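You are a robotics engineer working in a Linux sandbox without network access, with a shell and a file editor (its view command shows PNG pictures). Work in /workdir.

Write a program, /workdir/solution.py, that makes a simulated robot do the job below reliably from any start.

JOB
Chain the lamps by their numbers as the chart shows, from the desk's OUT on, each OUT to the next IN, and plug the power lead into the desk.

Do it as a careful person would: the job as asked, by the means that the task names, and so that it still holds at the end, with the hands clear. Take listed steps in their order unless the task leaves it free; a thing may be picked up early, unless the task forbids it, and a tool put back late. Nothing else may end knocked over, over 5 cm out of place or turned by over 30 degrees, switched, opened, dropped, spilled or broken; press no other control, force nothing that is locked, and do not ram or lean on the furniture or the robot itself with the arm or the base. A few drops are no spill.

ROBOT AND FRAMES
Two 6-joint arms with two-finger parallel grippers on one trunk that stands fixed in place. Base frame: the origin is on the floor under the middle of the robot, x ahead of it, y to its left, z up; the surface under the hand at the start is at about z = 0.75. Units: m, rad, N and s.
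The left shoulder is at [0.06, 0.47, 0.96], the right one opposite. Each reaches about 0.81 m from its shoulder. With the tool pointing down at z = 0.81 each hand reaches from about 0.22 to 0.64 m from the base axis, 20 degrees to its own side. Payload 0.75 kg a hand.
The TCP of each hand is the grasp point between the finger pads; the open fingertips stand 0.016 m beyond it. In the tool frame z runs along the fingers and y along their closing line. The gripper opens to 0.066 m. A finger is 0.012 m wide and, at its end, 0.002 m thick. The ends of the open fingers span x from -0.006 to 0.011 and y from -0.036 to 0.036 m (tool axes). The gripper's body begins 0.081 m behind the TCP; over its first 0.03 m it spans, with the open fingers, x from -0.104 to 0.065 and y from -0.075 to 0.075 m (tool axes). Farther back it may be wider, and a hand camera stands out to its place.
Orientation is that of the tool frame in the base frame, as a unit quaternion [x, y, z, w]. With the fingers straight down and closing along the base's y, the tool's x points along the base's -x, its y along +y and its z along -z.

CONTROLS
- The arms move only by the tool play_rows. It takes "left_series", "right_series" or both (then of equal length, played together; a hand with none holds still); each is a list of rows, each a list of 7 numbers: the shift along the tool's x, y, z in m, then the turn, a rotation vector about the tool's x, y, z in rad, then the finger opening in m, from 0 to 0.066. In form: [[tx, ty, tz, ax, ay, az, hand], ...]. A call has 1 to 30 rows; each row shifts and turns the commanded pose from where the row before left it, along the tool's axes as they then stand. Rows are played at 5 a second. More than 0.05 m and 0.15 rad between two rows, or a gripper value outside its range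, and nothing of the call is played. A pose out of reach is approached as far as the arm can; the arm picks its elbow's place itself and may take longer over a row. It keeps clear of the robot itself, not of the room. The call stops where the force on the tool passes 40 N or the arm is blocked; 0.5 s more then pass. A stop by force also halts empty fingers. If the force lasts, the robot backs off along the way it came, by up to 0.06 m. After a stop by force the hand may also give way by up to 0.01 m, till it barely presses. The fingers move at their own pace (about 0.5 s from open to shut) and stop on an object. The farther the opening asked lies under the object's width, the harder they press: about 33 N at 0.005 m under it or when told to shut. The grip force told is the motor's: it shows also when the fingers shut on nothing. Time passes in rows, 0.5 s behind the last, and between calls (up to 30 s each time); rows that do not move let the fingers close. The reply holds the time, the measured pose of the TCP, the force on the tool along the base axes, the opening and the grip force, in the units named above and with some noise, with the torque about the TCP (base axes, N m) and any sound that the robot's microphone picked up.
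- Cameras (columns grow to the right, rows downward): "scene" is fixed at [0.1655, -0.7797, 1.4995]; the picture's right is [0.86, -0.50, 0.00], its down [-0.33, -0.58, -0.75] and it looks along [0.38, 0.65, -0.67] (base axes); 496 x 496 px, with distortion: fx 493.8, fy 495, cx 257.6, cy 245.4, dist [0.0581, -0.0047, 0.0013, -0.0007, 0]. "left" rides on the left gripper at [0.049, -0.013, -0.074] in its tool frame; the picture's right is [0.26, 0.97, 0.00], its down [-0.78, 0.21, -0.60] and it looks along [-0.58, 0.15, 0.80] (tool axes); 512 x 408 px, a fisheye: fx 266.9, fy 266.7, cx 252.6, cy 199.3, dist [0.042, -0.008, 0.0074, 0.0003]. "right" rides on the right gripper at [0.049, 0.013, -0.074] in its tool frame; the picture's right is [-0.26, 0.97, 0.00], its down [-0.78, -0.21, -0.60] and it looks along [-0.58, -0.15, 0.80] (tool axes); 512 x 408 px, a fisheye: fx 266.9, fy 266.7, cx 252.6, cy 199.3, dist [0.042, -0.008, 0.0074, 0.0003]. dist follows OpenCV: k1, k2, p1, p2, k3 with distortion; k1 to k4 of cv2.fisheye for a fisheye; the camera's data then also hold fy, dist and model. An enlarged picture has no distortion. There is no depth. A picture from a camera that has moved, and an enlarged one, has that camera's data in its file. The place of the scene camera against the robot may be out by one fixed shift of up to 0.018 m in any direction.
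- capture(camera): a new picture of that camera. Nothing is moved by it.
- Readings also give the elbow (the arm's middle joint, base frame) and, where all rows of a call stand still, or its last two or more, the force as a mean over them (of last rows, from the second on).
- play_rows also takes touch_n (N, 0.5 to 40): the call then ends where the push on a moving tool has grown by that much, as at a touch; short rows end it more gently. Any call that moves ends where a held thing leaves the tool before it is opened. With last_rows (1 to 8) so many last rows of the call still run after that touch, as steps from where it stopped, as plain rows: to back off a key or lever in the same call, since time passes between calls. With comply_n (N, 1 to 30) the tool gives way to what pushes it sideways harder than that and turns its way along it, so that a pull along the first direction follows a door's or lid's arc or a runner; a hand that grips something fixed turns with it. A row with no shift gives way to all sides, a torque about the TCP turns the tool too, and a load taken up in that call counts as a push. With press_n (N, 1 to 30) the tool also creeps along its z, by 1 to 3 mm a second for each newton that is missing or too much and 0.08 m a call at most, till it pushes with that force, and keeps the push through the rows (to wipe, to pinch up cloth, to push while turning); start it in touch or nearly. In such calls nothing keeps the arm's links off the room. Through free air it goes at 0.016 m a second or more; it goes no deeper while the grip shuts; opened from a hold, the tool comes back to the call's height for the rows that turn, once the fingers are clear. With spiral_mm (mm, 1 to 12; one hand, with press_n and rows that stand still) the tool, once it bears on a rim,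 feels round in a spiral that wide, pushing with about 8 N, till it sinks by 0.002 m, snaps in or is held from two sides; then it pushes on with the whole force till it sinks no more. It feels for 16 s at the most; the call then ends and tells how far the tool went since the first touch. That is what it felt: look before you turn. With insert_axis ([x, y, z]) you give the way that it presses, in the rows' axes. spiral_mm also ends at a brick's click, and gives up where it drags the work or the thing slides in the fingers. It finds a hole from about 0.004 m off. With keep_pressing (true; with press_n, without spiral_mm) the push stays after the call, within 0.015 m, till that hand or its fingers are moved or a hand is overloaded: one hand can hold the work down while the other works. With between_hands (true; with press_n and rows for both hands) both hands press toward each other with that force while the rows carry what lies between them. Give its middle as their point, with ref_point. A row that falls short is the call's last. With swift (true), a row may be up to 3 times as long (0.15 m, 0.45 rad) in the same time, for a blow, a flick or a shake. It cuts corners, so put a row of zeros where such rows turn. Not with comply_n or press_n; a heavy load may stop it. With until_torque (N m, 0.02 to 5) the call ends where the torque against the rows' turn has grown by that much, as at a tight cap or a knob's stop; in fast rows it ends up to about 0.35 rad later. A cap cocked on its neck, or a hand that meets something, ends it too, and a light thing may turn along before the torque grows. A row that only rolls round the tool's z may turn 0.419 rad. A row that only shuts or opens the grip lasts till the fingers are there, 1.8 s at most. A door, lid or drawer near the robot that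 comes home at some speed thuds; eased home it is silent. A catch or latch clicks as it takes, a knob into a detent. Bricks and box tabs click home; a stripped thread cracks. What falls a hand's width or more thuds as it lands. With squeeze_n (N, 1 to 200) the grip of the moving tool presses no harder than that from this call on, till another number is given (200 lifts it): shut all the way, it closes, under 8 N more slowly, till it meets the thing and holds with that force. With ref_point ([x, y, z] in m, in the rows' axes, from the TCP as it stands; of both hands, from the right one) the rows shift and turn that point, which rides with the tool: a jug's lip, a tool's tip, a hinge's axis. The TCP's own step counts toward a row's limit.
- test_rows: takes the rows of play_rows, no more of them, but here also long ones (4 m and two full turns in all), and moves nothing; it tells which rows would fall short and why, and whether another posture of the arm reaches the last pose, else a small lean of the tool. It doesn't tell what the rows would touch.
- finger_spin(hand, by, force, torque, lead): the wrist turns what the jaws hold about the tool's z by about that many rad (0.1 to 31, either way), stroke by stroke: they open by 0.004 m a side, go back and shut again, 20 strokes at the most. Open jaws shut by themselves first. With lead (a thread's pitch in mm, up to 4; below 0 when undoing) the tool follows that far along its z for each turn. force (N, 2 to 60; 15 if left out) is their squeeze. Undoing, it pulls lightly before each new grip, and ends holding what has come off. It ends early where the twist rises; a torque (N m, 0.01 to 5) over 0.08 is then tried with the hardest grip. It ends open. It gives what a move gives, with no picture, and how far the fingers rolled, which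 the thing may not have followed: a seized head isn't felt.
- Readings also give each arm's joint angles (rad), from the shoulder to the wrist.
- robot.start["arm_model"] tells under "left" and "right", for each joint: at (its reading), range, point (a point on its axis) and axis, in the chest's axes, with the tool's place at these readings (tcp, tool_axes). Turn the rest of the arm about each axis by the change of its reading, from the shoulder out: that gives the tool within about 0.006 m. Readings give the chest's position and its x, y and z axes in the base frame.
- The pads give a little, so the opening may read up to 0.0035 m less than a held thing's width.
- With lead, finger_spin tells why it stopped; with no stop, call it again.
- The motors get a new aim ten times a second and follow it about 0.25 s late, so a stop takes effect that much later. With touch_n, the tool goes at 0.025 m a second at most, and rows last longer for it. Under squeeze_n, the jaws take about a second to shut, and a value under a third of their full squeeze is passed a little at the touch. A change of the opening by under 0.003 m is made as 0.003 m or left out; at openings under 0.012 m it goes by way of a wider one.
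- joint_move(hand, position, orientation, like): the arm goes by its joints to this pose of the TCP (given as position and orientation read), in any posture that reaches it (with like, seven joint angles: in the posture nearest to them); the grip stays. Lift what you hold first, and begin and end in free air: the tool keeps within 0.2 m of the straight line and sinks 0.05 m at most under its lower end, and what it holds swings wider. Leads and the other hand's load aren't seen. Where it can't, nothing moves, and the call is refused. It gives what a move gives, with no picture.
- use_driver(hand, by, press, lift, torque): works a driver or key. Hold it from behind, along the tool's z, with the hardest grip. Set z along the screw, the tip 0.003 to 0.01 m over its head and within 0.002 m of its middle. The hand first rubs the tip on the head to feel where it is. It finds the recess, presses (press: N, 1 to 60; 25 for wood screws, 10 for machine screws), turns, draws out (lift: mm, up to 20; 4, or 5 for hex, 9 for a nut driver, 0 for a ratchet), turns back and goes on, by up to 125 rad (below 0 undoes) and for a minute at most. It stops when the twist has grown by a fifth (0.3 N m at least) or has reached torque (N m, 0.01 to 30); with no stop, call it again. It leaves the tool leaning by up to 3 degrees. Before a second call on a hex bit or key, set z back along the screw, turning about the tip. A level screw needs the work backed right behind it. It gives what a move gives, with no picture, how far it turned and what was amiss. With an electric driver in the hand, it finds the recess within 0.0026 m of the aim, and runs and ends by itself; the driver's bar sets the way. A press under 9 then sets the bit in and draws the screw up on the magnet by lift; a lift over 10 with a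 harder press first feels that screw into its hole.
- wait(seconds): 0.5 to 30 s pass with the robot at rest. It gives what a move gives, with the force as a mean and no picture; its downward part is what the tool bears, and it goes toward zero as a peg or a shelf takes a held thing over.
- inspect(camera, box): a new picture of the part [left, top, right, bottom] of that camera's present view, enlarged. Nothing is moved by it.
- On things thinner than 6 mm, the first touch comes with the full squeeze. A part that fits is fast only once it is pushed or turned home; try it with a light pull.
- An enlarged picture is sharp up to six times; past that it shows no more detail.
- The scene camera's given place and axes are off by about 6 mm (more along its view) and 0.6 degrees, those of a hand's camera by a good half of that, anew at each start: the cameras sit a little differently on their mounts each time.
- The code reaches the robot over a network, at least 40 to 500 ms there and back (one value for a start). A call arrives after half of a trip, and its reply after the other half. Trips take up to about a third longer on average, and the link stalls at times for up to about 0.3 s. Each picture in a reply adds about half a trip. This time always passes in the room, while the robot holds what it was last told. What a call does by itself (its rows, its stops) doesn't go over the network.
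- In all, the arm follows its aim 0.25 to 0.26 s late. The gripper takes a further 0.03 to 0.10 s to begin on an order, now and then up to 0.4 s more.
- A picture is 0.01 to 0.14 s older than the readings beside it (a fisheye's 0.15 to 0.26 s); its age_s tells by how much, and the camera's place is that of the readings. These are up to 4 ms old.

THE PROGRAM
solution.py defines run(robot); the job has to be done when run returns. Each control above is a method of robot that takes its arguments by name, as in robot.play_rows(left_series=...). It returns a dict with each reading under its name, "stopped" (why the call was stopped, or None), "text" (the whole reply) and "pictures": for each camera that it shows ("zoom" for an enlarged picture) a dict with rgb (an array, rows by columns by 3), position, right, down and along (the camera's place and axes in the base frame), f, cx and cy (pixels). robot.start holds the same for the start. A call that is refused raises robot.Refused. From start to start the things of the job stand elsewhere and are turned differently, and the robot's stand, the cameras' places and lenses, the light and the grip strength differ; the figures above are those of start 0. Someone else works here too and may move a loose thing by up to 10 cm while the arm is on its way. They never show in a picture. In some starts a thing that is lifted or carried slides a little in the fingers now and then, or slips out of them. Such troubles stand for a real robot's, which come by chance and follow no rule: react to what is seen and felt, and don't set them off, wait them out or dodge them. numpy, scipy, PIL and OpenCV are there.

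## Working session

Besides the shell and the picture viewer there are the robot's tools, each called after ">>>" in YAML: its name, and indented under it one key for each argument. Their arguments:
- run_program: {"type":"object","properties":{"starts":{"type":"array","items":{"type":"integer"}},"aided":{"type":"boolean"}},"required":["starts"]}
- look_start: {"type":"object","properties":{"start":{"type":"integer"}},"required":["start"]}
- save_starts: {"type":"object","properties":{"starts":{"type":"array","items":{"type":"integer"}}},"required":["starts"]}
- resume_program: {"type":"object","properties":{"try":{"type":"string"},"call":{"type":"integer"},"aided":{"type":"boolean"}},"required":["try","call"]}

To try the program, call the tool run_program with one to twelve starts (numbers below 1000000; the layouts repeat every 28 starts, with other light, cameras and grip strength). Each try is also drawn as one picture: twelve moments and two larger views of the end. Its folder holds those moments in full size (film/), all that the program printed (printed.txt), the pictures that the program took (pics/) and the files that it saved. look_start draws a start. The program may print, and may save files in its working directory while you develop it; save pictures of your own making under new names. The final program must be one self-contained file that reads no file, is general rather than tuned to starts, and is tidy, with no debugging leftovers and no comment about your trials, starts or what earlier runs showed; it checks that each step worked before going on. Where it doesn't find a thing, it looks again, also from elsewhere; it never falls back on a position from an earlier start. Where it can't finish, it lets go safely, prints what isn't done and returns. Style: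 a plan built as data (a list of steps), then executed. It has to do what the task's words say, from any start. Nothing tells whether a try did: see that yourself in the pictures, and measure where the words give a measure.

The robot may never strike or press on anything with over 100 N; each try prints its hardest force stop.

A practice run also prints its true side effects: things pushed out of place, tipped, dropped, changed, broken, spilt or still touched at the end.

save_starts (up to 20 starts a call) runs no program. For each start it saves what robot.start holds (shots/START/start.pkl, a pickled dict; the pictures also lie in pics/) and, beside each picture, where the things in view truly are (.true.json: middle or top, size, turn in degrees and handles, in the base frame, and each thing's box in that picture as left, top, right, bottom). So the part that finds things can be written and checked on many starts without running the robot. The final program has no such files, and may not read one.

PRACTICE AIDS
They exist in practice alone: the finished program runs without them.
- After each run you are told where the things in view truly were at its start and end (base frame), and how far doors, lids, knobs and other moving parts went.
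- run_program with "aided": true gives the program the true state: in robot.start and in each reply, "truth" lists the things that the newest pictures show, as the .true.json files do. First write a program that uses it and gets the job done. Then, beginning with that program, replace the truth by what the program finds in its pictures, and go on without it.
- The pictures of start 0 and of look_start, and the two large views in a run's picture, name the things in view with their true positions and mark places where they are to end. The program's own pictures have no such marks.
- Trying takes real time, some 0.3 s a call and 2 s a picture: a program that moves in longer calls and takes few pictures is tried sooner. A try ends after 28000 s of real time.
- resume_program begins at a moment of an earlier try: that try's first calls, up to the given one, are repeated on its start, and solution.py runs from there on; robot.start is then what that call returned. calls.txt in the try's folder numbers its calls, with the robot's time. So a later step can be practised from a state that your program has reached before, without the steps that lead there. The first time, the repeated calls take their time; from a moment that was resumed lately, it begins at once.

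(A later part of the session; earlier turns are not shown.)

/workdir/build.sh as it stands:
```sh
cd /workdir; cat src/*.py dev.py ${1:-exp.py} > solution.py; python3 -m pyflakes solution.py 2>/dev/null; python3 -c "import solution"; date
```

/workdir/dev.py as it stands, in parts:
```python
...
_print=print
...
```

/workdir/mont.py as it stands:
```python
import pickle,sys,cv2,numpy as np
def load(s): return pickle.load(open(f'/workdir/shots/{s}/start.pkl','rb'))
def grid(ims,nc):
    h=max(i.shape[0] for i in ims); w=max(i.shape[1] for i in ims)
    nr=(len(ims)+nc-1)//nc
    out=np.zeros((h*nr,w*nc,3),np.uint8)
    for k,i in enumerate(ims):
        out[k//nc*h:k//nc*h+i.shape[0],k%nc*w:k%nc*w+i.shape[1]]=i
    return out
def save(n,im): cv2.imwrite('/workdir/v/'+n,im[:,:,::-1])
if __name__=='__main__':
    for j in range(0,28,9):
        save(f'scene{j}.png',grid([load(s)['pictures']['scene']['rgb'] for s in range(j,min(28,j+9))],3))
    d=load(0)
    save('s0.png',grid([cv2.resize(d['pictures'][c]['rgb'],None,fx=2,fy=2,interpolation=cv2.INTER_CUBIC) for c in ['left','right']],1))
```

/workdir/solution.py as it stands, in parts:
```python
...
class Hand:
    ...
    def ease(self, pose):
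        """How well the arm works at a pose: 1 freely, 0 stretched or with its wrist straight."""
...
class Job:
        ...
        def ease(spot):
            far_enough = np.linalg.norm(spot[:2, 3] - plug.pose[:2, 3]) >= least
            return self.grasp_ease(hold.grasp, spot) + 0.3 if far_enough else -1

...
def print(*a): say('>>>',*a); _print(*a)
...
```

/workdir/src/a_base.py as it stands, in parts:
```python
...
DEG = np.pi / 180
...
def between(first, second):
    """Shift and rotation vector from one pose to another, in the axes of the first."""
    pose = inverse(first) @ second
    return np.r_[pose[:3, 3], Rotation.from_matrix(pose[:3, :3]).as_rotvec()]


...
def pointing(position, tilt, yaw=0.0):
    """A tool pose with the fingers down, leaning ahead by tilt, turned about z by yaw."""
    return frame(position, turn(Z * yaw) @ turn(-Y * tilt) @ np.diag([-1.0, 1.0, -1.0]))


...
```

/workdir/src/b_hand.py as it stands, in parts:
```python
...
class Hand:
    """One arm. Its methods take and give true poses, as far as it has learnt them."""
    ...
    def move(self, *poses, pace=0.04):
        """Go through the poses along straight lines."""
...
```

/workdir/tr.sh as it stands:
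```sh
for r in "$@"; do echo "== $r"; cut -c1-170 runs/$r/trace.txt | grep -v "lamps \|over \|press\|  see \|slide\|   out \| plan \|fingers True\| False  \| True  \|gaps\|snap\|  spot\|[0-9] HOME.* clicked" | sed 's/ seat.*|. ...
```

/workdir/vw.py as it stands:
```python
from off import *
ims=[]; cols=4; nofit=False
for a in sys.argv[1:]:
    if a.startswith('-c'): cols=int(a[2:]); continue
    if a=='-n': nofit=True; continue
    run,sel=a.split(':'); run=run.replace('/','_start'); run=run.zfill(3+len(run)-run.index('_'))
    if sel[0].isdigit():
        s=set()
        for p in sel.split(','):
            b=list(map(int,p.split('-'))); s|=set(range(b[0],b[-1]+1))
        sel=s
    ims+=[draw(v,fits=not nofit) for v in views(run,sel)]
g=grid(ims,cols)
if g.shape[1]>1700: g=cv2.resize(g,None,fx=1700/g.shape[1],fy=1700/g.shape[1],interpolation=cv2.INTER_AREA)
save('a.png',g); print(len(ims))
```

```bash
cd /workdir && python3 vw.py 23/6:186-228 -c5; ls runs | grep "start5$"
```

```text
14
018_start5
019_start5
020_start5
```

View /workdir/v/a.png

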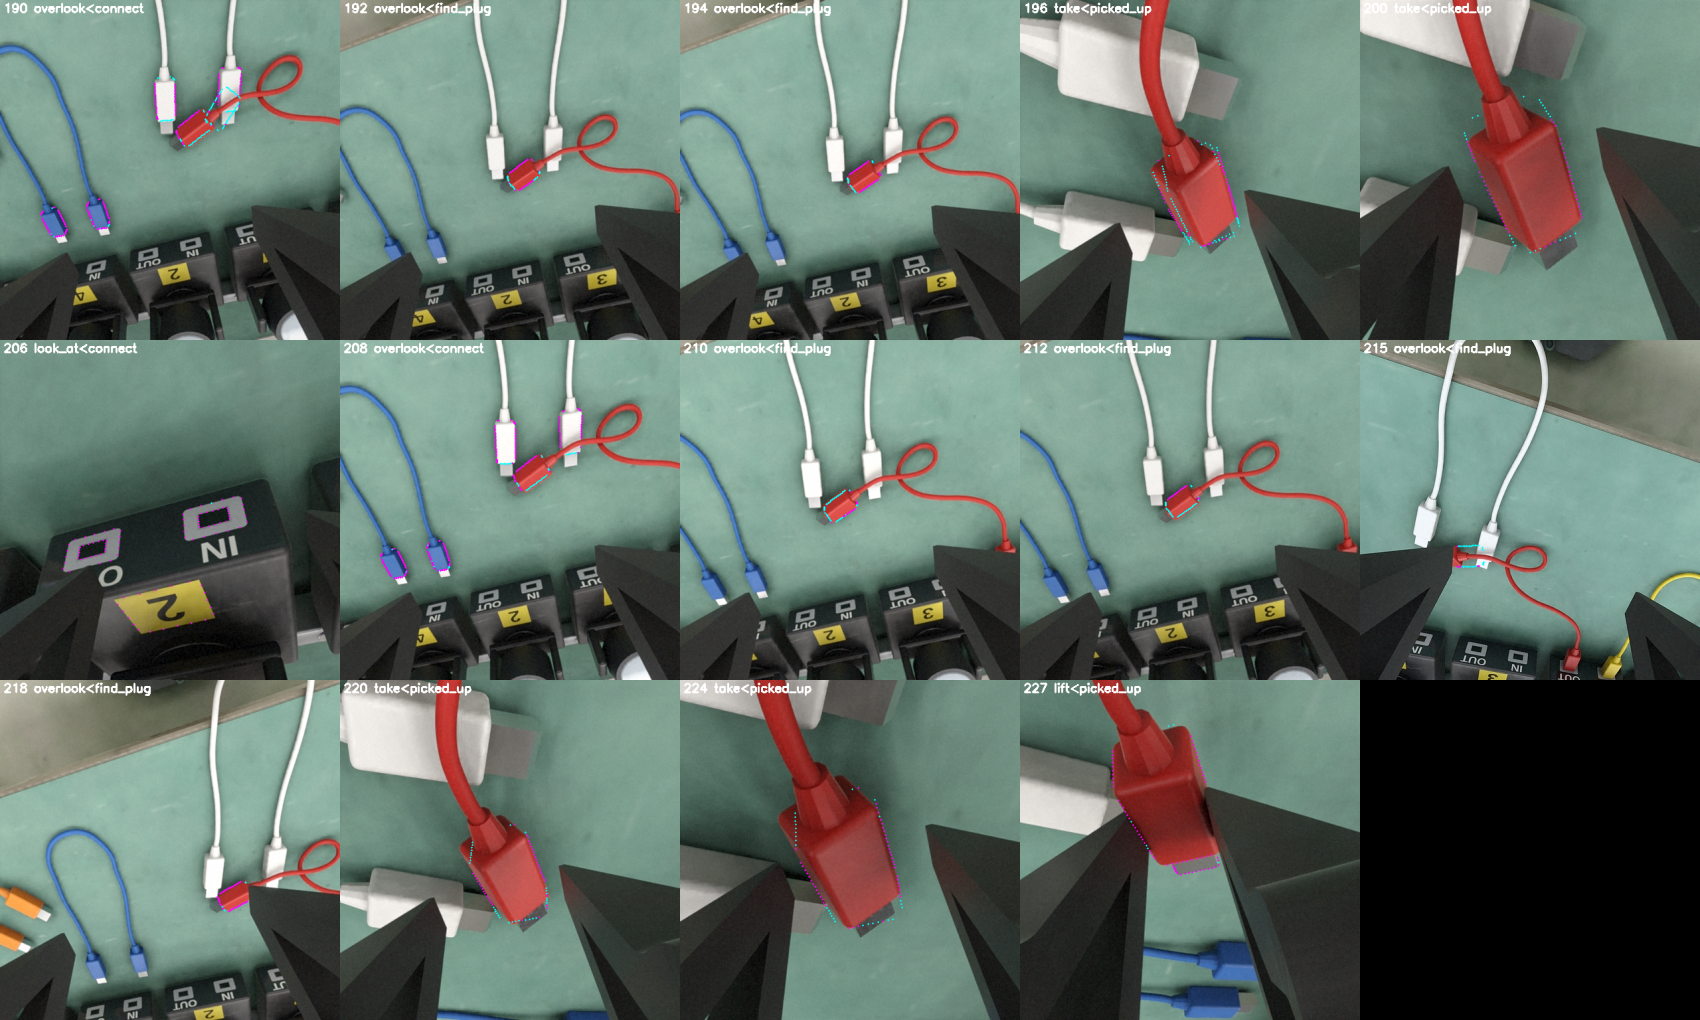

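```bash
cd /workdir && cat exp3.py; awk '$1>=240 && $1<=312' runs/023_start33/trace.txt | cut -c1-250; cat runs/015_start0/printed.txt | head -30 | cut -c1-400
```

```text
DIGITS=np.zeros((5,108))
def run(robot):
    L,R=[Hand(robot,n) for n in('left','right')]
    L.move(pointing((.30,.40,1.0),0))
    R.opening=16*MM
    def shot(tag):
        sc=View(robot.capture(camera='scene')['pictures']['scene'])
        c=sc.project(place(R.pose,(-.02,0,-.06))); b=[int(x) for x in (*(c-80),*(c+80))]
        b=list(map(int,np.clip(b,0,495)))
        v=View(robot.inspect(camera='scene',box=b)['pictures']['zoom']); keep('g',view=v,tool=R.pose)
    # closing line towards the scene camera
    eye=np.array([0.1655, -0.7797, 1.4995])
    R.move(pointing((.42,-.30,1.0),0)); shot('a')
    R.move(pointing((.42,-.30,1.0),0,-.5)@motion(np.array([0,0,0,.6,0,0]))); shot('b')
    R.move(pointing((.42,-.30,1.0),0,-.5)@motion(np.array([0,0,0,-.6,0,0]))); shot('b')
    R.move(pointing((.36,-.30,1.0),40*DEG,-1.6)); shot('c')
    R.move(pointing((.36,-.45,.95),0))
    for t,z in ((10,.83),(15,.83),(20,.83),(25,.83),(30,.83),(35,.83),(40,.83),(45,.83),(30,.83),(15,.83),(15,.9)):
        g=pointing((.38,-.45,z),t*DEG)
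        R.move(g); print(t,six(between(g,R.pose)),R.joints); print(R.reply['text'][:260].replace('\n',' | '))
    print(R.reply['text'])
    R.move(pointing((.38,-.45,.83),10*DEG,.2))
    g=pointing((.38,-.45,.80),30*DEG,.2)
    a=R.aim; rows=R.rows_to([g],.03); R.aim=a
    print(robot.test_rows(right_series=[[float(x) for x in r] for r in rows])['text'])
    R.move(g); print(six(between(g,R.pose)),R.joints); print(R.reply['text'])
    g=pointing((.38,-.45,.81),30*DEG,-.2)
    R.move(g); print(six(between(g,R.pose)),R.joints); print(R.reply['text'])
    g=pointing((.38,-.45,.9),0*DEG,0)
    R.move(g); print(six(between(g,R.pose)),R.joints); print(R.reply['text'])
 242   337 pick right tilt 35 skew 0 along -17  yel(234,83,123,1.00) gap 15.9 seat    4.3   -0.2    1.4 |   0.4  -3.9   0.9
 245   344   see True kin [-28.1  -2.6  -3.3] vis [-29.6  -3.4  -3.7] seat   -0.8    0.3    0.2 |  -0.1   0.0   0.3 q 0.98
 249   348   see True kin [-6.7  1.6  0.8] vis [-9.2  1.9  1.6] seat   -0.3    0.1    0.1 |  -0.1   0.0  -0.0 q 0.98
 251   350   see True kin [-5.1 -0.1  2.4] vis [-4.7 -0.1  2.7] seat   -0.1   -0.0    0.1 |  -0.2   0.0  -0.1 q 1.00
 253   352   see True kin [-3.1  1.6  2.2] vis [-4.3  1.8  2.8] seat    0.0   -0.0    0.0 |   0.1  -0.1  -0.0 q 1.00
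 255   354   see True kin [-2.4  1.2  2.3] vis [-4.5  1.1  2.1] seat    0.0   -0.0   -0.6 |  -0.0   1.6  -0.1 q 1.00
 258   358   press 5 [-1.1  2.3 -0.2] F [-8.8 -2.2  5.6] lag [ 23.8 -16.9   0.4] 
 259   358   see True kin [-1.1  2.3 -0.2] vis [-0.8  1.2  1.2] seat   -0.2   -0.4    0.8 |   0.1  -1.7  -1.1 q 0.98
 260   361   press 8 [1.6 0.9 0.3] F [-14.2 -12.5   2.2] lag [ 33.3 -23.3   3. ] 
 261   362   press 10 [2.4 1.1 0.2] F [-17.  -12.8   3.4] lag [ 43.2 -29.9   3.6] 
 262   363   press 12 [ 3.4  1.4 -0. ] F [-18.5 -11.3   2.9] lag [ 51.3 -36.3   4.9] 
 263   364   press 14 [ 4.1  1.5 -0.2] F [-23.9 -16.7   3.6] lag [ 57.9 -40.6   6.6] 
 264   365   press 16 [ 4.4  1.7 -0.2] F [-24.1 -15.2   3.6] lag [ 59.7 -39.3   9.3] 
 265   366   press 19 [ 5.3  2.4 -0.3] F [-20.1  -3.3   4.7] lag [ 59.4 -35.5  14.1] 
 266   367    !! stopped in row 2 (right hand): the force on the tool passed its limit at 40 N (the readings are from after the stop); the commanded pose is now the measured one None []
 266   367   press 22 [5.3 2.  0.6] F [-2.9 -7.4  1.6] lag [ 60.2 -30.2  18. ] 
 272   377    out 4.9   -5.6    0.1    1.4 |  -1.5   0.9  -1.6
 274   378    out 5.0   -5.6    0.0    1.6 |  -1.8   0.1  -1.3
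 276   380    out 5.9   -6.6    0.5    2.1 |   0.0   6.9  -1.6
 285   394   see False kin [5.4 2.3 1.2] vis [6.2 1.  0.8] seat    1.4   -0.8   -0.7 |  -0.4  -1.1  -1.9 q 0.96
 286   398   press 12 [ 7.4  1.6 -0.9] F [-13.5   6.6   5.5] lag [ 53.3 -38.9   5.9] 
 287   399   press 14 [ 7.5  1.7 -1. ] F [-23.1 -11.9   5.3] lag [ 58.8 -40.5   6.6] 
 288   400    !! None snap []
 288   400   press 16 [11.5  1.1 -0.4] F [-25.1 -19.8   3.8] lag [ 56.1 -38.    8.7] 
 291   404 HOME lamp 1's IN clicked unit  454.6    3.0  750.0 |   0.0   0.0  -0.1
 297   416   slide 2    1.9    2.8    2.3 |  -0.4   0.9   0.1 [443.9   5.8 790.2] F [-8.9 10.3  1.7]
 298   417   slide 5    3.5    2.3    1.8 |  -0.6   0.9   0.2 [443.9   5.3 789.7] F [-9.2  5.3  2. ]
 299   418   slide 8    3.2    1.9    1.7 |  -0.6   0.9   0.6 [444.    4.9 790. ] F [-16.5  11.2   2.2]
 300   420   slide 11    3.3    1.2    1.5 |  -0.4   0.9   0.5 [443.9   4.2 790.1] F [-16.9   7.2   2.7]
 301   421   slide 13    3.0    1.6    1.7 |  -0.6   0.9   0.4 [444.2   4.6 790.1] F [-18.2   7.8   2.4]
 302   422   slide 15    2.9    0.9    1.2 |  -0.4   0.9   0.5 [444.3   3.9 790.6] F [-23.8  11.8   2.9]
 303   422   slide 17    3.0    1.0    1.1 |  -0.5   0.9   0.3 [444.3   4.  790.6] F [-23.6   9.9   2.2]
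 308   432 SLID  455.1    2.7  750.0 |   0.0   0.0   0.2 True
 310   435    over red(331,-103,-27,1.00) red(355,-83,-35,1.00)
 310   435    over whi(399,-150,-23,0.88) whi(378,-201,-22,0.86)
 310   435 IN THE WAY lamp 1's OUT whi(378,-201,-22,0.86) of lamp 2's OUT by 30
 310   435    spot  356.2 -225.4  757.6 |   0.0   0.0 -37.5 ease 1.00
10    1.5    2.0    0.1 |  -0.6   0.1   0.0 [ 0.07  0.1   2.33 -0.    0.54  0.07]
clock: 23.0 | left_position: [0.2988, 0.4014, 0.9985] | left_orientation: [-0.003, 1.0, -0.006, 0.004] | left_contact_force: [2.5, -1.1, -0.6] | left_wrist_torque: [0.0, 0.02, 0.0] | left_finger_gap: 0.066 | left_finger_force: 0.0 | left_joint angles: [0.272, -0.349, 0.0, 2
15   -1.2    2.4   -1.8 |  -0.8  -0.4   0.4 [ 0.07  0.06  2.39 -0.02  0.42  0.09]
clock: 24.0 | left_position: [0.2988, 0.4015, 0.9985] | left_orientation: [-0.003, 1.0, -0.006, 0.004] | left_contact_force: [3.8, -1.5, 1.0] | left_wrist_torque: [0.03, 0.06, 0.0] | left_finger_gap: 0.066 | left_finger_force: 0.1 | left_joint angles: [0.272, -0.349, 0.0, 2
20   -0.4    3.1   -2.5 |  -0.7  -0.3   0.6 [ 0.08  0.03  2.46 -0.05  0.3   0.14]
clock: 25.0 | left_position: [0.2988, 0.4015, 0.9986] | left_orientation: [-0.003, 1.0, -0.006, 0.004] | left_contact_force: [3.1, -0.7, 0.2] | left_wrist_torque: [0.07, 0.06, 0.0] | left_finger_gap: 0.066 | left_finger_force: 0.1 | left_joint angles: [0.272, -0.349, 0.0, 2
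25    1.0    2.1   -0.6 |  -0.7  -0.1   0.5 [ 0.08  0.02  2.52 -0.14  0.16  0.22]
clock: 25.9 | left_position: [0.2988, 0.4015, 0.9986] | left_orientation: [-0.003, 1.0, -0.006, 0.004] | left_contact_force: [2.5, -1.1, -0.5] | left_wrist_torque: [0.05, 0.07, 0.03] | left_finger_gap: 0.066 | left_finger_force: 0.1 | left_joint angles: [0.272, -0.349, 0.0,
30    2.4    3.5    0.2 |  -1.4   0.6   0.4 [ 0.08  0.02  2.58 -0.45  0.04  0.53]
clock: 27.2 | left_position: [0.2988, 0.4015, 0.9986] | left_orientation: [-0.003, 1.0, -0.006, 0.004] | left_contact_force: [2.5, -1.8, -0.7] | left_wrist_torque: [0.03, 0.06, 0.01] | left_finger_gap: 0.066 | left_finger_force: 0.1 | left_joint angles: [0.272, -0.351, 0.0,
35    2.6    3.6   -0.1 |  -1.4   5.6   0.2 [ 0.08  0.02  2.58 -0.49  0.04  0.56]
clock: 28.2 | left_position: [0.2987, 0.4015, 0.9986] | left_orientation: [-0.003, 1.0, -0.007, 0.004] | left_contact_force: [2.7, -0.7, -0.5] | left_wrist_torque: [0.02, 0.05, 0.0] | left_finger_gap: 0.066 | left_finger_force: 0.1 | left_joint angles: [0.272, -0.351, 0.0, 
40    2.7    3.6   -0.4 |  -1.4  10.6   0.3 [ 0.08  0.02  2.58 -0.49  0.04  0.56]
clock: 29.2 | left_position: [0.2987, 0.4015, 0.9986] | left_orientation: [-0.003, 1.0, -0.007, 0.004] | left_contact_force: [2.4, -0.9, -0.8] | left_wrist_torque: [0.01, 0.01, -0.01] | left_finger_gap: 0.066 | left_finger_force: 0.2 | left_joint angles: [0.272, -0.351, 0.0
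45    2.9    4.0   -0.8 |  -1.6  15.1   0.6 [ 0.08  0.02  2.58 -0.58  0.02  0.65]
clock: 30.3 | left_position: [0.2987, 0.4015, 0.9986] | left_orientation: [-0.003, 1.0, -0.007, 0.004] | left_contact_force: [1.1, -1.3, 0.1] | left_wrist_torque: [0.01, -0.01, 0.06] | left_finger_gap: 0.066 | left_finger_force: 0.0 | left_joint angles: [0.272, -0.351, 0.0,
30    3.2    3.8   -0.1 |  -1.6   0.2   0.1 [ 0.08  0.02  2.58 -0.53  0.02  0.6 ]
clock: 31.4 | left_position: [0.2987, 0.4015, 0.9987] | left_orientation: [-0.003, 1.0, -0.007, 0.004] | left_contact_force: [1.9, -0.4, -0.1] | left_wrist_torque: [0.08, 0.06, 0.02] | left_finger_gap: 0.066 | left_finger_force: 0.0 | left_joint angles: [0.271, -0.351, 0.0,
15    5.4    2.3    1.5 |  -1.2 -14.1   0.3 [ 0.08  0.02  2.58 -0.52  0.04  0.59]
clock: 32.3 | left_position: [0.2987, 0.4015, 0.9987] | left_orientation: [-0.003, 1.0, -0.007, 0.004] | left_contact_force: [2.8, -0.7, -0.2] | left_wrist_torque: [0.02, 0.06, -0.02] | left_finger_gap: 0.066 | left_finger_force: 0.0 | left_joint angles: [0.271, -0.351, 0.0
15   23.4    1.8   -8.6 |  -1.0 -15.7   0.1 [ 0.09 -0.32  2.58 -0.09  0.35  0.17]
clock: 34.2 | left_position: [0.2987, 0.4015, 0.9987] | left_orientation: [-0.003, 1.0, -0.007, 0.004] | left_contact_force: [1.7, 0.0, -0.4] | left_wrist_torque: [0.05, 0.03, 0.01] | left_finger_gap: 0.066 | left_finger_force: 0.0 | left_joint angles: [0.271, -0.351, 0.0, 
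clock: 34.2
left_position: [0.2987, 0.4015, 0.9987]
left_orientation: [-0.003, 1.0, -0.007, 0.004]
left_contact_force: [1.7, 0.0, -0.4]
left_wrist_torque: [0.05, 0.03, 0.01]
left_finger_gap: 0.066
left_finger_force: 0.0
left_joint angles: [0.271, -0.351, 0.0, 2.136, 0.01, 1.346, 0.272]
```

```bash
cd /workdir && cat > exp4.py <<'EOF'
def run(robot):
    import pickle
    L,R=[Hand(robot,n) for n in('left','right')]
    R.move(pointing((.30,-.40,1.0),0)); L.move(pointing((.30,.40,1.0),0))
    out=[]; shown=set()
    def test(h,poses,op):
        a=h.aim; rows=[]
        for p in poses:
            rows.append([*map(float,between(a,p)),op]); a=p
        r=robot.test_rows(**{h.name+'_series':rows})
        t=r['text']; k=('body' in t,'short' in t)
        if k not in shown: shown.add(k); _print(k,list(r.keys()),t[-700:])
        return t
    for y in (0.0,0.08,0.2,0.35,0.5):
      for z in (0.768,0.82,0.9):
        for tilt,yaw in ((0,0),(18,0),(35,0),(0,78),(18,78),(18,45),(18,-45),(18,-78),(0,-78)):
            if z>0.8 and (yaw not in(0,78) or y not in (0.08,.35)): continue
            xs=np.arange(0.38,0.099,-0.01)
            t=test(L,[pointing((x,y,z),tilt*DEG,yaw*DEG) for x in xs],0.034)
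            out.append((y,z,tilt,yaw,t))
    pickle.dump(out,open('body.pkl','wb'))
EOF
sh build.sh exp4.py
```

```text
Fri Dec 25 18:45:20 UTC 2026
```

>>> run_program:
  starts: [5]
  aided: true

```text
start 5: the program crashed; ended at 2 s after 1 calls; force stops 0; side effects: none; picture: runs/024_start5/film.png
truly, at the start (base frame, m): yellow lead middle [0.249, -0.049, 0.758]; yellow plug middle [0.241, 0.065, 0.758], turned -12.0 degrees; yellow plug middle [0.336, 0.026, 0.758], turned -33.0 degrees; red lead middle [0.251, -0.03, 0.753]; red plug middle [0.348, -0.079, 0.757], turned -127.0 degrees; red plug middle [0.324, -0.1, 0.757], turned -119.0 degrees; white lead middle [0.285, -0.133, 0.753]; white plug middle [0.391, -0.149, 0.757], turned -113.0 degrees; white plug middle [0.369, -0.2, 0.757], turned -113.0 degrees; blue lead middle [0.246, -0.264, 0.753]; blue plug middle [0.351, -0.284, 0.757], turned -116.0 degrees; blue plug middle [0.327, -0.335, 0.757], turned -116.0 degrees; orange lead middle [0.275, -0.387, 0.753]; orange plug middle [0.382, -0.387, 0.757], turned -105.0 degrees; orange plug middle [0.367, -0.441, 0.757], turned -105.0 degrees; power lead middle [0.345, 0.272, 0.755]
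truly, at the end (base frame, m): yellow lead middle [0.249, -0.049, 0.758]; yellow plug middle [0.241, 0.065, 0.758], turned -12.0 degrees; yellow plug middle [0.336, 0.026, 0.758], turned -33.0 degrees; red lead middle [0.251, -0.03, 0.753]; red plug middle [0.348, -0.079, 0.757], turned -127.0 degrees; red plug middle [0.324, -0.1, 0.757], turned -119.0 degrees; white lead middle [0.285, -0.133, 0.753]; white plug middle [0.391, -0.149, 0.757], turned -113.0 degrees; white plug middle [0.369, -0.2, 0.757], turned -113.0 degrees; blue lead middle [0.246, -0.264, 0.753]; blue plug middle [0.351, -0.284, 0.757], turned -116.0 degrees; blue plug middle [0.327, -0.335, 0.757], turned -116.0 degrees; orange lead middle [0.275, -0.387, 0.753]; orange plug middle [0.382, -0.387, 0.757], turned -105.0 degrees; orange plug middle [0.367, -0.441, 0.757], turned -105.0 degrees; power lead middle [0.345, 0.272, 0.755]
Traceback (most recent call last):
  File "solution.py", line 2018, in run
    R.move(pointing((.30,-.40,1.0),0)); L.move(pointing((.30,.40,1.0),0))
    ~~~~~~^^^^^^^^^^^^^^^^^^^^^^^^^^^^
  File "solution.py", line 442, in move
    stopped = self.play(self.rows_to(aims, pace))
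  File "solution.py", line 1942, in _logged
    keep('call',hand=self.name,aim=self.solve(aim,self.joints),q=self.joints.copy(),q0=q0,F=self.force,T=np.array(R[self.name+'_wrist_torque']),stopped=r,heard=R.get('heard'),n=len(rows),gap=self.gap,pose=self.pose)
                                                                                                                  ~^^^^^^^^^^^^^^^^^^^^^^^^^^^
TypeError: 'NoneType' object is not subscriptable
```

```bash
cd /workdir && sed -i 's/^    import pickle$/    import pickle; robot=_Proxy(robot)/' exp4.py && sh build.sh exp4.py
```

```text
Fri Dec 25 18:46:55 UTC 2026
```

>>> run_program:
  starts: [5]
  aided: true

```text
start 5: the program ran to its end; ended at 25 s after 67 calls; force stops 0; side effects: none; picture: runs/025_start5/film.png
truly, at the start (base frame, m): yellow lead middle [0.249, -0.049, 0.758]; yellow plug middle [0.241, 0.065, 0.758], turned -12.0 degrees; yellow plug middle [0.336, 0.026, 0.758], turned -33.0 degrees; red lead middle [0.251, -0.03, 0.753]; red plug middle [0.348, -0.079, 0.757], turned -127.0 degrees; red plug middle [0.324, -0.1, 0.757], turned -119.0 degrees; white lead middle [0.285, -0.133, 0.753]; white plug middle [0.391, -0.149, 0.757], turned -113.0 degrees; white plug middle [0.369, -0.2, 0.757], turned -113.0 degrees; blue lead middle [0.246, -0.264, 0.753]; blue plug middle [0.351, -0.284, 0.757], turned -116.0 degrees; blue plug middle [0.327, -0.335, 0.757], turned -116.0 degrees; orange lead middle [0.275, -0.387, 0.753]; orange plug middle [0.382, -0.387, 0.757], turned -105.0 degrees; orange plug middle [0.367, -0.441, 0.757], turned -105.0 degrees; power lead middle [0.345, 0.272, 0.755]
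truly, at the end (base frame, m): yellow lead middle [0.249, -0.049, 0.758]; yellow plug middle [0.241, 0.065, 0.758], turned -12.0 degrees; yellow plug middle [0.336, 0.026, 0.758], turned -33.0 degrees; red lead middle [0.251, -0.03, 0.753]; red plug middle [0.348, -0.079, 0.757], turned -127.0 degrees; red plug middle [0.324, -0.1, 0.757], turned -119.0 degrees; white lead middle [0.285, -0.133, 0.753]; white plug middle [0.391, -0.149, 0.757], turned -113.0 degrees; white plug middle [0.369, -0.2, 0.757], turned -113.0 degrees; blue lead middle [0.246, -0.264, 0.753]; blue plug middle [0.351, -0.284, 0.757], turned -116.0 degrees; blue plug middle [0.327, -0.335, 0.757], turned -116.0 degrees; orange lead middle [0.275, -0.387, 0.753]; orange plug middle [0.382, -0.387, 0.757], turned -105.0 degrees; orange plug middle [0.367, -0.441, 0.757], turned -105.0 degrees; power lead middle [0.345, 0.272, 0.755]
(True, True) ['stopped', 'text', 'left hand would fall short', 'truth', 'pictures'] left hand would fall short: row 19, 20, 21, 22, 23, 24, 25, 26, 27, 28, 29 (row 19: the arm would meet the robot's body; short by 0.004 m and 0.0 rad; no clear posture reaches the last pose from here)
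(False, True) ['stopped', 'text', 'left hand would fall short', 'truth', 'pictures'] left hand would fall short: row 1, 2, 3, 16, 17, 18, 19, 20, 21, 22, 23, 24, 25, 26, 27, 28, 29 (row 1: joint 2 at its end (1 is at the shoulder); short by 0.014 m and 0.035 rad; no clear posture reaches the last pose from here)
(False, False) ['stopped', 'text', 'every row is in reach', 'truth', 'pictures'] every row is in reach
```

```bash
cd /workdir && cat > e32.py <<'EOF'
import pickle,re
import solution as S, numpy as np
from off import *
out=pickle.load(open('runs/025_start5/body.pkl','rb'))
st=pickle.load(open('shots/5/start.pkl','rb'))
class R: start=st
h=S.Hand(R,'left')
for y,z,t,yaw,txt in out:
    m=re.search(r'short: row ([\d, ]+) \(row \d+: ([^;]*); short by ([\d.]+)',txt)
    if not m: print(y,z,t,yaw,txt); continue
    rows=[int(x) for x in m.group(1).split(',')]
    x=0.38-0.01*(rows[0]-1)
    e=[0.38-0.01*i for i in range(29) if h.ease(S.pointing((0.38-0.01*i,y,z),t*S.DEG,yaw*S.DEG))<-0.3]
    print(y,z,t,yaw,'first x %.3f'%(x+float(m.group(3))),m.group(2),len(rows),29-rows[0]+1,'ease<-.3 from',round(e[0],2) if e else None)
EOF
python3 e32.py
```

```text
0.0 0.768 0 0 first x 0.204 the arm would meet the robot's body 11 11 ease<-.3 from None
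0.0 0.768 18 0 first x 0.261 the arm would meet the robot's body 16 16 ease<-.3 from None
0.0 0.768 35 0 first x 0.275 the arm would meet the robot's body 18 18 ease<-.3 from None
0.0 0.768 0 78 first x 0.240 the arm would meet the robot's body 14 14 ease<-.3 from None
0.0 0.768 18 78 first x 0.394 joint 2 at its end (1 is at the shoulder) 17 29 ease<-.3 from 0.38
0.0 0.768 18 45 first x 0.247 the arm would meet the robot's body 15 15 ease<-.3 from None
0.0 0.768 18 -45 first x 0.247 the arm would meet the robot's body 15 15 ease<-.3 from None
0.0 0.768 18 -78 first x 0.244 the arm would meet the robot's body 15 15 ease<-.3 from None
0.0 0.768 0 -78 first x 0.240 the arm would meet the robot's body 14 14 ease<-.3 from None
0.08 0.768 0 0 first x 0.204 the arm would meet the robot's body 11 11 ease<-.3 from None
0.08 0.768 18 0 first x 0.261 the arm would meet the robot's body 16 16 ease<-.3 from None
0.08 0.768 35 0 first x 0.276 the arm would meet the robot's body 18 18 ease<-.3 from None
0.08 0.768 0 78 first x 0.240 the arm would meet the robot's body 14 14 ease<-.3 from None
0.08 0.768 18 78 first x 0.242 the arm would meet the robot's body 14 14 ease<-.3 from None
0.08 0.768 18 45 first x 0.248 the arm would meet the robot's body 15 15 ease<-.3 from None
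0.08 0.768 18 -45 first x 0.248 the arm would meet the robot's body 15 15 ease<-.3 from None
0.08 0.768 18 -78 first x 0.244 the arm would meet the robot's body 15 15 ease<-.3 from None
0.08 0.768 0 -78 first x 0.240 the arm would meet the robot's body 14 14 ease<-.3 from None
0.08 0.82 0 0 first x 0.189 the arm would meet the robot's body 9 9 ease<-.3 from None
0.08 0.82 18 0 first x 0.192 the arm would meet the robot's body 9 9 ease<-.3 from None
0.08 0.82 35 0 first x 0.201 the arm would meet the robot's body 10 10 ease<-.3 from None
0.08 0.82 0 78 first x 0.222 the arm would meet the robot's body 12 12 ease<-.3 from None
0.08 0.82 18 78 first x 0.225 the arm would meet the robot's body 13 13 ease<-.3 from None
0.08 0.9 0 0 every row is in reach
0.08 0.9 18 0 every row is in reach
0.08 0.9 35 0 every row is in reach
0.08 0.9 0 78 every row is in reach
0.08 0.9 18 78 every row is in reach
0.2 0.768 0 0 first x 0.204 the arm would meet the robot's body 11 11 ease<-.3 from None
0.2 0.768 18 0 first x 0.264 the arm would meet the robot's body 17 17 ease<-.3 from None
0.2 0.768 35 0 first x 0.276 the arm would meet the robot's body 18 18 ease<-.3 from None
0.2 0.768 0 78 first x 0.240 the arm would meet the robot's body 14 14 ease<-.3 from None
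0.2 0.768 18 78 first x 0.244 the arm would meet the robot's body 15 15 ease<-.3 from None
0.2 0.768 18 45 first x 0.246 the arm would meet the robot's body 15 15 ease<-.3 from None
0.2 0.768 18 -45 first x 0.250 the arm would meet the robot's body 15 15 ease<-.3 from None
0.2 0.768 18 -78 first x 0.244 the arm would meet the robot's body 15 15 ease<-.3 from 0.13
0.2 0.768 0 -78 first x 0.240 the arm would meet the robot's body 14 14 ease<-.3 from None
0.35 0.768 0 0 first x 0.204 the arm would meet the robot's body 11 11 ease<-.3 from None
0.35 0.768 18 0 first x 0.264 the arm would meet the robot's body 17 17 ease<-.3 from None
0.35 0.768 35 0 first x 0.277 the arm would meet the robot's body 18 18 ease<-.3 from 0.38
0.35 0.768 0 78 first x 0.240 the arm would meet the robot's body 14 14 ease<-.3 from None
0.35 0.768 18 78 first x 0.257 the arm would meet the robot's body 16 16 ease<-.3 from None
0.35 0.768 18 45 first x 0.255 the arm would meet the robot's body 16 16 ease<-.3 from None
0.35 0.768 18 -45 first x 0.252 the arm would meet the robot's body 15 15 ease<-.3 from 0.28
0.35 0.768 18 -78 first x 0.257 the arm would meet the robot's body 16 16 ease<-.3 from 0.2
0.35 0.768 0 -78 first x 0.240 the arm would meet the robot's body 14 14 ease<-.3 from None
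0.35 0.82 0 0 first x 0.190 the arm would meet the robot's body 9 9 ease<-.3 from None
0.35 0.82 18 0 first x 0.199 the arm would meet the robot's body 10 10 ease<-.3 from None
0.35 0.82 35 0 first x 0.224 the arm would meet the robot's body 13 13 ease<-.3 from 0.38
0.35 0.82 0 78 first x 0.224 the arm would meet the robot's body 13 13 ease<-.3 from None
0.35 0.82 18 78 first x 0.229 the arm would meet the robot's body 13 13 ease<-.3 from None
0.35 0.9 0 0 first x 0.129 the arm would meet the robot's body 3 3 ease<-.3 from None
0.35 0.9 18 0 first x 0.126 the arm would meet the robot's body 3 3 ease<-.3 from None
0.35 0.9 35 0 first x 0.167 the arm would meet the robot's body 7 7 ease<-.3 from None
0.35 0.9 0 78 every row is in reach
0.35 0.9 18 78 every row is in reach
0.5 0.768 0 0 first x 0.233 the arm would meet the robot's body 13 13 ease<-.3 from None
0.5 0.768 18 0 first x 0.264 the arm would meet the robot's body 17 17 ease<-.3 from 0.32
0.5 0.768 35 0 first x 0.443 the arm can't take that pose from this posture 29 29 ease<-.3 from 0.38
0.5 0.768 0 78 first x 0.246 the arm would meet the robot's body 15 15 ease<-.3 from None
0.5 0.768 18 78 first x 0.258 the arm would meet the robot's body 16 16 ease<-.3 from 0.13
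0.5 0.768 18 45 first x 0.256 the arm would meet the robot's body 16 16 ease<-.3 from 0.24
0.5 0.768 18 -45 first x 0.256 the arm would meet the robot's body 16 16 ease<-.3 from None
0.5 0.768 18 -78 first x 0.257 the arm would meet the robot's body 16 16 ease<-.3 from None
0.5 0.768 0 -78 first x 0.246 the arm would meet the robot's body 15 15 ease<-.3 from None
```

```bash
cd /workdir && sh tr.sh 023_start29 023_start2 023_start3 023_start24 023_start25 023_start16 023_start28 023_start30 023_start31 023_start32 | grep -v "pick \(left\|right\) tilt [0-9]* skew [-0-9]* along -17 \(SNUG \)\?\(CROSSED \)\?[a-z]*([-0-9,]*\(0.[89][0-9]\|1.00\)) gap 1[56]\.[0-9]$" | cut -c1-200
```

```text
== 023_start29
 67 90 SLID 549.9 197.4 750.0 | 0.0 0.0 -0.1 True
 132 171 IN THE WAY lamp 1's OUT whi(460,-139,15,0.86) of lamp 2's OUT by 28
 147 191 put down 450.8 -162.3 h6.0
 218 280 IN THE WAY lamp 2's OUT blu(461,-252,9,0.99) of lamp 4's IN by 5
 233 299 put down 461.6 -275.2 h-1.3
 279 355 slid search, q was 0.00 -1.6 -0.0 1.8 | -0.0 -6.0 0.0
 279 355 TIPLESS
 279 355 pick right tilt 35 skew 22 along -17 whi(448,-80,52,0.89) gap 16.0 the white plug isn't seen in the fingers
 282 360 >>> lamp 3's IN: the white plug isn't seen in the fingers
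 298 382 slid search, q was 0.00 -0.1 0.0 0.3 | 0.0 -6.0 0.0
 298 382 TIPLESS
 300 385 slid search, q was 0.00 1.4 0.0 -1.8 | -0.0 6.0 -0.0
 300 385 TIPLESS
 300 385 pick right tilt 35 skew 0 along -17 SNUG whi(424,-106,71,0.89) gap 15.8 COVERED
 306 394 put down 456.7 -50.8 h67.1
 317 410 slid search, q was 0.00 -0.0 0.0 0.0 | 0.0 0.0 0.0
== 023_start2
 67 81 SLID 556.3 240.6 750.0 | 0.0 0.0 -0.8 True
 134 157 IN THE WAY lamp 1's OUT whi(450,-78,30,0.82) of lamp 2's OUT by 28
 149 174 put down 442.3 -111.8 h17.6
 273 320 SLID 552.3 -34.0 750.0 | 0.0 0.0 -0.5 True
 284 333 slid search, q was 0.00 2.9 -0.0 1.8 | -0.0 -6.0 0.0
== 023_start3
 191 226 IN THE WAY lamp 2's OUT blu(491,-318,-21,0.92) of lamp 3's OUT by 11
 206 246 put down 501.2 -227.3 h19.4
 403 460 SLID 555.5 -575.1 750.0 | 0.0 0.0 0.0 True
== 023_start24
 132 157 IN THE WAY lamp 1's OUT whi(413,-37,34,0.88) of lamp 2's OUT by 22
 147 175 put down 404.4 -59.4 h28.2
 190 227 STAGING red(391,38,-52,0.90) for [508.8 -80.9]
 205 247 put down 354.6 -54.4 h-78.3
== 023_start25
 120 165 IN THE WAY lamp 1's OUT whi(421,-242,32,0.88) of lamp 2's OUT by 15
 135 187 put down 399.4 -229.9 h43.8
== 023_start16
 67 81 SLID 497.4 295.5 750.0 | 0.0 0.0 0.2 True
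 151 171 IN THE WAY lamp 1's OUT whi(422,-65,35,0.88) of lamp 2's OUT by 16
 166 189 put down 425.0 -110.1 h15.5
 219 250 SLID 501.5 -102.0 750.0 | 0.0 0.0 0.6 True
 350 409 pick right tilt 35 skew 0 along -17 SNUG blu(386,-136,-74,0.76) gap 15.9
== 023_start28
 385 455 SLID 497.5 -459.9 750.0 | 0.0 0.0 0.1 True
== 023_start30
 67 96 SLID 556.8 242.2 750.0 | 0.0 0.0 -0.7 True
 140 192 IN THE WAY lamp 1's OUT whi(451,-77,31,0.88) of lamp 2's OUT by 28
 155 214 put down 443.3 -110.8 h17.9
 285 394 SLID 553.6 -33.1 750.0 | 0.0 0.0 -0.5 True
== 023_start31
 209 321 IN THE WAY lamp 2's OUT blu(490,-318,-21,0.93) of lamp 3's OUT by 11
 224 346 put down 500.6 -227.9 h19.2
 417 625 SLID 555.4 -574.7 750.0 | 0.0 0.0 -0.1 True
== 023_start32
 189 245 IN THE WAY lamp 2's OUT blu(522,-196,-2,0.95) of lamp 3's OUT by 16
 204 265 put down 511.4 -230.7 h-19.7
 386 487 SLID 554.8 -411.8 750.0 | 0.0 0.0 -0.2 True
```

```bash
cd /workdir && python3 vw.py 23/29:268-322 23/2:280-290 -c5; awk '$1>=268 && $1<=325' runs/023_start29/trace.txt | cut -c1-200
```

```text
19
 268   339    out 0.2   -0.9    0.0    0.8 |   1.0   2.1  -0.1
 268   339 HOME lamp 2's OUT clicked unit  550.3 -205.5  750.0 |   0.0   0.0  -0.2
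 270   342    over whi(446,-81,51,0.87)
 270   342    over blu(452,-196,8,0.99)
 270   342    over whi(446,-81,51,0.87)
 279   355    slid search, q was 0.00   -1.6   -0.0    1.8 |  -0.0  -6.0   0.0
 279   355    TIPLESS
 279   355 pick right tilt 35 skew 22 along -17  whi(448,-80,52,0.89) gap 16.0 the white plug isn't seen in the fingers
 282   360 >>> lamp 3's IN: the white plug isn't seen in the fingers
 289   370    over whi(435,-80,70,0.70)
 289   370    over blu(452,-196,8,0.97)
 289   370    over whi(435,-80,70,0.70)
 298   382    slid search, q was 0.00   -0.1    0.0    0.3 |   0.0  -6.0   0.0
 298   382    TIPLESS
 300   385    slid search, q was 0.00    1.4    0.0   -1.8 |  -0.0   6.0  -0.0
 300   385    TIPLESS
 300   385 pick right tilt 35 skew 0 along -17 SNUG whi(424,-106,71,0.89) gap 15.8 seat    2.0    0.1    1.4 |   0.4  -7.2   0.5 COVERED
 300   385    spot  456.7  -50.8  757.6 |   0.0   0.0  67.1 ease 1.60
 306   394 put down  456.7  -50.8  757.6 |   0.0   0.0  67.1
 308   397    over whi(453,-52,64,0.88)
 308   397    over blu(452,-195,8,0.99)
 308   397    over whi(453,-52,64,0.88)
 317   410    slid search, q was 0.00   -0.0    0.0    0.0 |   0.0   0.0   0.0
 317   410 pick right tilt 35 skew 0 along -17  whi(451,-54,66,0.90) gap 15.8 seat    0.6    0.2    0.6 |  -0.8  -6.1   0.6
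 320   416   see True kin [-32.8  -1.4  -0.8] vis [-33.2  -0.9  -2.5] seat   -0.0    0.2   -0.4 |   0.5   3.6   0.7 q 0.76
 324   420   see True kin [-6.8  0.8  0.1] vis [-7.2 -0.3 -1.5] seat   -0.2   -0.5   -1.0 |   0.4   2.3  -1.0 q 0.98
```

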